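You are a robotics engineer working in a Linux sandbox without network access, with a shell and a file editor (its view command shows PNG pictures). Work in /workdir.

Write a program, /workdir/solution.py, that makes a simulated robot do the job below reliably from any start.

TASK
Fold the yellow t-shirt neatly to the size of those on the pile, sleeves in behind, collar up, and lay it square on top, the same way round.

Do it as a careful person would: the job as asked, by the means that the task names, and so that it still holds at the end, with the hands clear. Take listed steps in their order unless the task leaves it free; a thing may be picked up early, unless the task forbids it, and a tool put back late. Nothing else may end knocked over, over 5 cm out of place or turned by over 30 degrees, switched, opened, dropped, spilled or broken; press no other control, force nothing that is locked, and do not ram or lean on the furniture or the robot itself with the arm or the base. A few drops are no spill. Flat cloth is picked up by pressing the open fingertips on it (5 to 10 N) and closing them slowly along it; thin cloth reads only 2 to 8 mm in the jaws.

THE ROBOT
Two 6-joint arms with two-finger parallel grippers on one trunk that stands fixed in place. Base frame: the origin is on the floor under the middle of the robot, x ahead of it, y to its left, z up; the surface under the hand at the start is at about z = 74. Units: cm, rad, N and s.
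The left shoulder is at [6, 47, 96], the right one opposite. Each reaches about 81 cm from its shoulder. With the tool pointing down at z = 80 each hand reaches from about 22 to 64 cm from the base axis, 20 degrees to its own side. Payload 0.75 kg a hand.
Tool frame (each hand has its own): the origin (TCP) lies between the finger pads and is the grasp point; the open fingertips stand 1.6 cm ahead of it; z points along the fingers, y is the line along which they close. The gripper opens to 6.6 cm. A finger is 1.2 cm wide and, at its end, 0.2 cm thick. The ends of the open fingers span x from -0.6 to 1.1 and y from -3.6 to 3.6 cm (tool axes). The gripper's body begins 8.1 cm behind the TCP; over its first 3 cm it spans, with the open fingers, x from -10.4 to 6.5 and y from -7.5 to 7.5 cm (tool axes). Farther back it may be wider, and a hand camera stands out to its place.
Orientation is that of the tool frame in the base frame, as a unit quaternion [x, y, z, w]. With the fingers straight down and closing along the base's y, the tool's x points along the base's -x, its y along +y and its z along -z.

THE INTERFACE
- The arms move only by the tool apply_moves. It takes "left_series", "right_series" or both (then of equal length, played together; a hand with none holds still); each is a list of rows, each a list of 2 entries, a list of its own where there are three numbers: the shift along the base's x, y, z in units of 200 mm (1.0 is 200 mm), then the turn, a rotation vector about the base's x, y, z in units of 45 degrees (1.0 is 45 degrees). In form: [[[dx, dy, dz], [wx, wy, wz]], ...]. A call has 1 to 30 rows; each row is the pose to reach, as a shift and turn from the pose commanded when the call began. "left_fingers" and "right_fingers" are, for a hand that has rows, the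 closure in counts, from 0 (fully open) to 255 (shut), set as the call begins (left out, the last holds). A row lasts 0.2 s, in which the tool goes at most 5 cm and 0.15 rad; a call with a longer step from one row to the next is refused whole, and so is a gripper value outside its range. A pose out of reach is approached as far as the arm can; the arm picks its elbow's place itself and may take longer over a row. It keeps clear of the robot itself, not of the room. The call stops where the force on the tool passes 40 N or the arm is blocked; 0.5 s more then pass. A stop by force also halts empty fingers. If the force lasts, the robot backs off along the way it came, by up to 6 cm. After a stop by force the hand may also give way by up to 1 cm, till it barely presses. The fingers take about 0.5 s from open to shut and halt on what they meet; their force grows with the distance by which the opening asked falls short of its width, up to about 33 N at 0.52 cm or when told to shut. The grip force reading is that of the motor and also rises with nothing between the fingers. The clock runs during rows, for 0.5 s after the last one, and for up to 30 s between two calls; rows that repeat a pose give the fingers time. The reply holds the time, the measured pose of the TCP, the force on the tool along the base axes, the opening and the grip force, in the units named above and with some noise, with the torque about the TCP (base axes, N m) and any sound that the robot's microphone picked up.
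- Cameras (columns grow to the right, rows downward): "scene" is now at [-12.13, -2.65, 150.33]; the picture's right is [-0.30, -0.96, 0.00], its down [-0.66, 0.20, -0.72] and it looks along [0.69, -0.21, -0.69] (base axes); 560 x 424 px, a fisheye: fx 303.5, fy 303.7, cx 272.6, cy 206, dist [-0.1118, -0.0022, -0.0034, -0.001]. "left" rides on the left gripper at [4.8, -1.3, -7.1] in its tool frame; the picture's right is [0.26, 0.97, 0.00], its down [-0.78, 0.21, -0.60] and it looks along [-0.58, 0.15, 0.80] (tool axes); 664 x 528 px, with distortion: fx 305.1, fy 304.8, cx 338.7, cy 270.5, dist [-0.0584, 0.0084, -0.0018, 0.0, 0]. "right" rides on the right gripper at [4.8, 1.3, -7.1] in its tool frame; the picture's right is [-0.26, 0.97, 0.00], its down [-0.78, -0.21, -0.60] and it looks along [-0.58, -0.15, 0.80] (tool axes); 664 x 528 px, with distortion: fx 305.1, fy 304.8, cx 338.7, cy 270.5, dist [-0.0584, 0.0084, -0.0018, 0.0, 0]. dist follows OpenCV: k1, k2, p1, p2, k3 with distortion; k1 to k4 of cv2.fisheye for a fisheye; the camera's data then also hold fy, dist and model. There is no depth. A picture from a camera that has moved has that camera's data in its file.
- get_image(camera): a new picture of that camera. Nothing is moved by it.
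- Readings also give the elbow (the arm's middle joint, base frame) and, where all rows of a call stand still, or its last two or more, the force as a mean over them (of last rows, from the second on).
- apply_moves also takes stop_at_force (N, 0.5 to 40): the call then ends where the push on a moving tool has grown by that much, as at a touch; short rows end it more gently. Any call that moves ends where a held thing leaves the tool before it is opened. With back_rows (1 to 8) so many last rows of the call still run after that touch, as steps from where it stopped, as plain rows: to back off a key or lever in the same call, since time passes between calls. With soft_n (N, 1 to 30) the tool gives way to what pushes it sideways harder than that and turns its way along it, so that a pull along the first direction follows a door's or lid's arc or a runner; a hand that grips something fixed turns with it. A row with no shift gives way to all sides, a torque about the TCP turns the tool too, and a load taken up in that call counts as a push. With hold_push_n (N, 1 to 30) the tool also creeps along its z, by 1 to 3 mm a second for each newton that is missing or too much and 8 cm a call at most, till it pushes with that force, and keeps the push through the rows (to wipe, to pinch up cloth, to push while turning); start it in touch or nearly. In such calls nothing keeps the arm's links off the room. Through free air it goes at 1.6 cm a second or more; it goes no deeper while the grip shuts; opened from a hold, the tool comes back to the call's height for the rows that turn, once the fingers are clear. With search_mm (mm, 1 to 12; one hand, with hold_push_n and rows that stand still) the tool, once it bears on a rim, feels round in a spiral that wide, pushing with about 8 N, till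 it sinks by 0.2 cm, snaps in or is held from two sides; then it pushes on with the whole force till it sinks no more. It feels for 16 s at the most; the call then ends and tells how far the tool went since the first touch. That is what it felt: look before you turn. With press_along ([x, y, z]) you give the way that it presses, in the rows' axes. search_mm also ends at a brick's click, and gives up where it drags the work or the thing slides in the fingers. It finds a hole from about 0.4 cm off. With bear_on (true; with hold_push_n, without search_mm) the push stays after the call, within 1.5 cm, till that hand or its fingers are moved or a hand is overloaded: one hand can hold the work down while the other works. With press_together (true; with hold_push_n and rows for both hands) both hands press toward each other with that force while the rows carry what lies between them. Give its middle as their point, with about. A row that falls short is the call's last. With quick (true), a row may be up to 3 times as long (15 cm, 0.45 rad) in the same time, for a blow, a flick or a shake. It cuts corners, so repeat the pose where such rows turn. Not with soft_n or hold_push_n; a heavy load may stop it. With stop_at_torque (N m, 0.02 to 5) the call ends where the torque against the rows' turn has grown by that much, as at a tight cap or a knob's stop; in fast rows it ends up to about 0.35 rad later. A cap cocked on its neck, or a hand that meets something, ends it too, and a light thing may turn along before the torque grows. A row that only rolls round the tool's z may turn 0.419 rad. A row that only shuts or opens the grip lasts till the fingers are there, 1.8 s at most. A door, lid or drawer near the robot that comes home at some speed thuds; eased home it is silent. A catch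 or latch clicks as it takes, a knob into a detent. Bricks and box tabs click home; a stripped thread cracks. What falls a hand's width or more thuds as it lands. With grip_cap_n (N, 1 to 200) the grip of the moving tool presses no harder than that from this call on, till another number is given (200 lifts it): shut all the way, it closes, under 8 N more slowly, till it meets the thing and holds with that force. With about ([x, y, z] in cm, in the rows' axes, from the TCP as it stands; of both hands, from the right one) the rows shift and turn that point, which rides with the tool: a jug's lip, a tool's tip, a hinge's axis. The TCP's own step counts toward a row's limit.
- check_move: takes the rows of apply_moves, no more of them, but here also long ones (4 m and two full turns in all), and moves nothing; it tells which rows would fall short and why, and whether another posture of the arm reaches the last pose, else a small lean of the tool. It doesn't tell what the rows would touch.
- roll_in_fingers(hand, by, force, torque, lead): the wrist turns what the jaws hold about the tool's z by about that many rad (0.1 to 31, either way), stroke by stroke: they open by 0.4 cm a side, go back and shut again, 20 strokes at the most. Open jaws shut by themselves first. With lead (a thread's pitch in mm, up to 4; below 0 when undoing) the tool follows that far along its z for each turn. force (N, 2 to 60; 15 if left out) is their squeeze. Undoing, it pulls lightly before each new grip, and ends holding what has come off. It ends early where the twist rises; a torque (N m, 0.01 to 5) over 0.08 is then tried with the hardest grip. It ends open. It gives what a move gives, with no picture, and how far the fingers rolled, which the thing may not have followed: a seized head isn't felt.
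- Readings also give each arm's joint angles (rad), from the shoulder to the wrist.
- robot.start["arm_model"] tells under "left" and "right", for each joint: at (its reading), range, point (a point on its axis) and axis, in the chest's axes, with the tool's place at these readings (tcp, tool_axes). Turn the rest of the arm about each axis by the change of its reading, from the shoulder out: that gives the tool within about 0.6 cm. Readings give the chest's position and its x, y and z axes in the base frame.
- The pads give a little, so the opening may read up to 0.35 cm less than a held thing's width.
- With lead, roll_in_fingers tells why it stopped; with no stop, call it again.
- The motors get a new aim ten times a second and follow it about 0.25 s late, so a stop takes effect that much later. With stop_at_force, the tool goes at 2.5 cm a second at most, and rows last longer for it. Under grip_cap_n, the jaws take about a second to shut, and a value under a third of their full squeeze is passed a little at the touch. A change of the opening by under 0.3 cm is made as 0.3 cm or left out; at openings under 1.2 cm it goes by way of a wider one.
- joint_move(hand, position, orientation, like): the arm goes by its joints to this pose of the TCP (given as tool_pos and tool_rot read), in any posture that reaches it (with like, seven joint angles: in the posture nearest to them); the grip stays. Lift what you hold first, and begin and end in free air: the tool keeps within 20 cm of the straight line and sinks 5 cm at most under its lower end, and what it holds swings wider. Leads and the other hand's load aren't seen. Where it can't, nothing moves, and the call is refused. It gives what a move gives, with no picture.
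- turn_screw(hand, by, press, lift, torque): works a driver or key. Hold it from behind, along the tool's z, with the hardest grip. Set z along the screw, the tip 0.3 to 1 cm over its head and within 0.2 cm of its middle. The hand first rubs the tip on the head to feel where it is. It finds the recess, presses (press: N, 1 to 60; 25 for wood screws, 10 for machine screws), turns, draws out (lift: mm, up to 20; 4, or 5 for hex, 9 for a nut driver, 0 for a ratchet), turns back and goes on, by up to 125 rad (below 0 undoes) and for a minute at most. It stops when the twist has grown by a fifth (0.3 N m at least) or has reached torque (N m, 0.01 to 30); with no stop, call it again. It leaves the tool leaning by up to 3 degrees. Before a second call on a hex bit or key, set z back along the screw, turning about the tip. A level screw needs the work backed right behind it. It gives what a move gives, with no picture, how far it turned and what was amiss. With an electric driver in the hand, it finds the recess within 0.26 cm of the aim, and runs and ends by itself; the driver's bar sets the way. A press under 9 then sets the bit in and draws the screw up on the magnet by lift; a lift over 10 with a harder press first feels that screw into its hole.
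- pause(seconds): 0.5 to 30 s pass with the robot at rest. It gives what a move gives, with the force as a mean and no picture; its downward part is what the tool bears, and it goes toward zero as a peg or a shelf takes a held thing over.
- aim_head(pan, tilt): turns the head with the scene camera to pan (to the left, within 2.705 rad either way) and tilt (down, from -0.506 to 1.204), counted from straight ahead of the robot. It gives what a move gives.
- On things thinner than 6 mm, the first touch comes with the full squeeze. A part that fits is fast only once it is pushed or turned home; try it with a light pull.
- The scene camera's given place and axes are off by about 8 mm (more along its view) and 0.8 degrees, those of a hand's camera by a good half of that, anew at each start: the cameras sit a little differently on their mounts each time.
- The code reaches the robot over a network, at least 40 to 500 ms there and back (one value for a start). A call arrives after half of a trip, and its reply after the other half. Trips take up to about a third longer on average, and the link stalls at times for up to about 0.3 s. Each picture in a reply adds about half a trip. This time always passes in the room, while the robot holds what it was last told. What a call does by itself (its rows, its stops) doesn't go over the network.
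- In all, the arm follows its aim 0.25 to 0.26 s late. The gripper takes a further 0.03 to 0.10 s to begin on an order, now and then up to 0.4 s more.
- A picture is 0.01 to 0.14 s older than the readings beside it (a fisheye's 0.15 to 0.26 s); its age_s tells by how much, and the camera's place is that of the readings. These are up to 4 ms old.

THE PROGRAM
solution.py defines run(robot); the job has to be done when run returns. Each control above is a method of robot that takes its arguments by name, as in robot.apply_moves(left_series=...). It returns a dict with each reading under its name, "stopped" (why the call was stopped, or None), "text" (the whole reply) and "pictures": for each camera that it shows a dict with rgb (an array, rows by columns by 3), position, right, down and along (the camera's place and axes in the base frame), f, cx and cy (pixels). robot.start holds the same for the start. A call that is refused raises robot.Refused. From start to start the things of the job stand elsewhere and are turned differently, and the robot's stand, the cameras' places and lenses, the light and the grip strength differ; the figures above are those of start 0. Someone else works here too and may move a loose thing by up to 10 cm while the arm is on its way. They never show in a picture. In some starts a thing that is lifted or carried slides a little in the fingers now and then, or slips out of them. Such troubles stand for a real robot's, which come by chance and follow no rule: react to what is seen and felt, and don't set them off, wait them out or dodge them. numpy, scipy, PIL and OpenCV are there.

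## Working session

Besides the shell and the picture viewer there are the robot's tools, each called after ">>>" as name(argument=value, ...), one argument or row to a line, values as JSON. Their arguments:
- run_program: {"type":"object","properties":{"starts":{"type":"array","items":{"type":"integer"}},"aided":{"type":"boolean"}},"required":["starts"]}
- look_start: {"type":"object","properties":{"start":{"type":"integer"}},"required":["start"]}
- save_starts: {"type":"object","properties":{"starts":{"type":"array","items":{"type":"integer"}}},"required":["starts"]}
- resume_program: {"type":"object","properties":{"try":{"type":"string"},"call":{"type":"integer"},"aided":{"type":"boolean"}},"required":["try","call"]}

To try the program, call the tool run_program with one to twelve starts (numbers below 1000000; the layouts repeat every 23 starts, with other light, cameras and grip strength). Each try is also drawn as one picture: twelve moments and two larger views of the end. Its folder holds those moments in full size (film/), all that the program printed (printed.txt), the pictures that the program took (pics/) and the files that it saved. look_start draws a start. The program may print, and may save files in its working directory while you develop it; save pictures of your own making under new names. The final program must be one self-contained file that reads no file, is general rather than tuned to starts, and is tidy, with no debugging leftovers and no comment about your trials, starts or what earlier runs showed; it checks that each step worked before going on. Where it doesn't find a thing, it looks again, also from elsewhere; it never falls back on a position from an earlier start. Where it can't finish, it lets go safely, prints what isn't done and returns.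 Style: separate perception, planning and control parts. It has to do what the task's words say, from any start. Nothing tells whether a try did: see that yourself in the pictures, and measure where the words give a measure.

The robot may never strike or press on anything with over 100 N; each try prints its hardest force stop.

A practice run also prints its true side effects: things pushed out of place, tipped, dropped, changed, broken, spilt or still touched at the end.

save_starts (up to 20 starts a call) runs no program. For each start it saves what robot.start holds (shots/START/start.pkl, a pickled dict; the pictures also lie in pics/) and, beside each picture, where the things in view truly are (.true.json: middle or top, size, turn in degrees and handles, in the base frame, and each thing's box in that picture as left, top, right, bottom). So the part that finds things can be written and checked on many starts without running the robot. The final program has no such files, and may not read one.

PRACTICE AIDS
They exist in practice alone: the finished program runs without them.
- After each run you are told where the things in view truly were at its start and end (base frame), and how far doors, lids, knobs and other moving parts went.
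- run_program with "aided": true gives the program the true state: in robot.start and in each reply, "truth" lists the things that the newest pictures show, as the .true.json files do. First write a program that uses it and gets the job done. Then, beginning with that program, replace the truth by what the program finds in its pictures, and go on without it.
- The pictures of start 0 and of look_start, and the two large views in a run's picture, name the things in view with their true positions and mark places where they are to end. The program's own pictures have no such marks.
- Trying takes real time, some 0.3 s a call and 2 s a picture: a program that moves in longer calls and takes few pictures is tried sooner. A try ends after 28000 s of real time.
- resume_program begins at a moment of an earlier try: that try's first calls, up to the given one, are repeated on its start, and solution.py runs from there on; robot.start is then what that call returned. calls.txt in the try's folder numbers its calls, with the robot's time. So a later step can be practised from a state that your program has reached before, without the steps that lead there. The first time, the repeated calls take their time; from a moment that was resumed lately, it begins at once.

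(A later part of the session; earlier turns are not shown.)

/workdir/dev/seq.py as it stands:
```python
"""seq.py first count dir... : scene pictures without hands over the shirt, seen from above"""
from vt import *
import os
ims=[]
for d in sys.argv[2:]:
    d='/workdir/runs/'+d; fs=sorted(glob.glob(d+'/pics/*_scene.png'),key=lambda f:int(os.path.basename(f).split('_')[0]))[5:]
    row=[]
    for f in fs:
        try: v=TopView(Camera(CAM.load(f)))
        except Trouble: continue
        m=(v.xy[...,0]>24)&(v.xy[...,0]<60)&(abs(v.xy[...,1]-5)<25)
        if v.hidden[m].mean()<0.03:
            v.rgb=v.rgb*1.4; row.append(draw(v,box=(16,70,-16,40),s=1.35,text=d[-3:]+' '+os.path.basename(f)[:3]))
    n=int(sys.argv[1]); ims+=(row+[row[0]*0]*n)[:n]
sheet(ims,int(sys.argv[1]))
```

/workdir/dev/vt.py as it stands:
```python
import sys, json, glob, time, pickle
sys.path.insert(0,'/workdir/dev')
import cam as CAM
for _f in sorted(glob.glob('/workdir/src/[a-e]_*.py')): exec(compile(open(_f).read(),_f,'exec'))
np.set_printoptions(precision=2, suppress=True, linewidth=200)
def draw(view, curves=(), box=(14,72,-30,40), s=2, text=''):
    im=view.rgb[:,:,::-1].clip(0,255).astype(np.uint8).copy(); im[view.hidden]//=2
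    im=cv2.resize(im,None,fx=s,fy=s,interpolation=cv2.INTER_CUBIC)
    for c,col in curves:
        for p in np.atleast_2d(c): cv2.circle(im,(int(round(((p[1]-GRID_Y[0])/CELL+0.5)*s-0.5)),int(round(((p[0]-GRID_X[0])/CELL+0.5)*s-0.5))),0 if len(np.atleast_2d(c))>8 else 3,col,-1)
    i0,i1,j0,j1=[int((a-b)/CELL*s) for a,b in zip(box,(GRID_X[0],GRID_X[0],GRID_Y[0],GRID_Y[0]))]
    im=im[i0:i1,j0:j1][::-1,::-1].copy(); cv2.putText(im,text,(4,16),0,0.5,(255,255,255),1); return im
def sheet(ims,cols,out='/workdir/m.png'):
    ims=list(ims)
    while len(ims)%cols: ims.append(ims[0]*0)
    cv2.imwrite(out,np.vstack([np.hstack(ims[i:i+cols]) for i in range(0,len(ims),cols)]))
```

```bash
cd /workdir; python - <<'E'
import glob
for d in sorted(glob.glob('runs/067_*')):
    s='';n=0
    for l in open(d+'/calls.txt'):
        k=l.split()[-1]
        if k=='apply_moves': n+=1
        elif k=='get_image': s+=f'{n} '; n=0
        elif k=='aim_head': s+='H '
    print(d[-3:],s)
E
python dev/seq.py 6 067_start602 067_start605 067_start606 067_start609 067_start610
```

```text
600 H 1 1 1 1 1 1 10 3 1 12 4 1 10 9 1 1 13 9 8 8 9 1 
601 H 1 1 1 1 1 1 10 8 3 1 12 4 1 10 10 8 1 1 13 10 8 1 
602 H 1 1 1 1 1 1 15 3 1 12 6 6 10 1 10 11 8 1 1 13 10 8 1 
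603 H 1 1 1 1 1 1 10 3 1 12 4 1 10 8 1 1 13 8 1 
604 H 1 1 1 1 1 1 10 3 1 12 6 6 10 1 10 10 1 1 19 9 8 1 
605 H 1 1 1 1 1 1 7 1 10 3 1 12 4 1 10 9 11 9 11 1 1 13 9 8 1 
606 H 1 1 1 1 1 1 10 3 1 12 6 6 10 1 10 9 10 10 1 1 13 9 1 
607 H 1 1 1 1 1 1 10 3 1 12 4 1 10 9 8 1 1 13 9 8 1 
608 H 1 1 1 1 1 1 7 1 10 3 1 12 4 1 10 8 1 1 13 8 1 
609 H 1 1 1 1 1 1 7 1 10 3 1 12 4 1 10 12 11 9 1 1 13 9 8 1 
610 H 1 1 1 1 1 1 10 8 8 11 1 12 4 1 15 11 9 1 1 13 11 8 1 
611 H 1 1 1 1 1 1 7 1 10 3 1 12 4 1 10 10 1 1 13 10 1 Traceback (most recent call last):
  File "/workdir/dev/seq.py", line 14, in <module>
    n=int(sys.argv[1]); ims+=(row+[row[0]*0]*n)[:n]
                                   ~~~^^^
IndexError: list index out of range
```

View /workdir/m.png

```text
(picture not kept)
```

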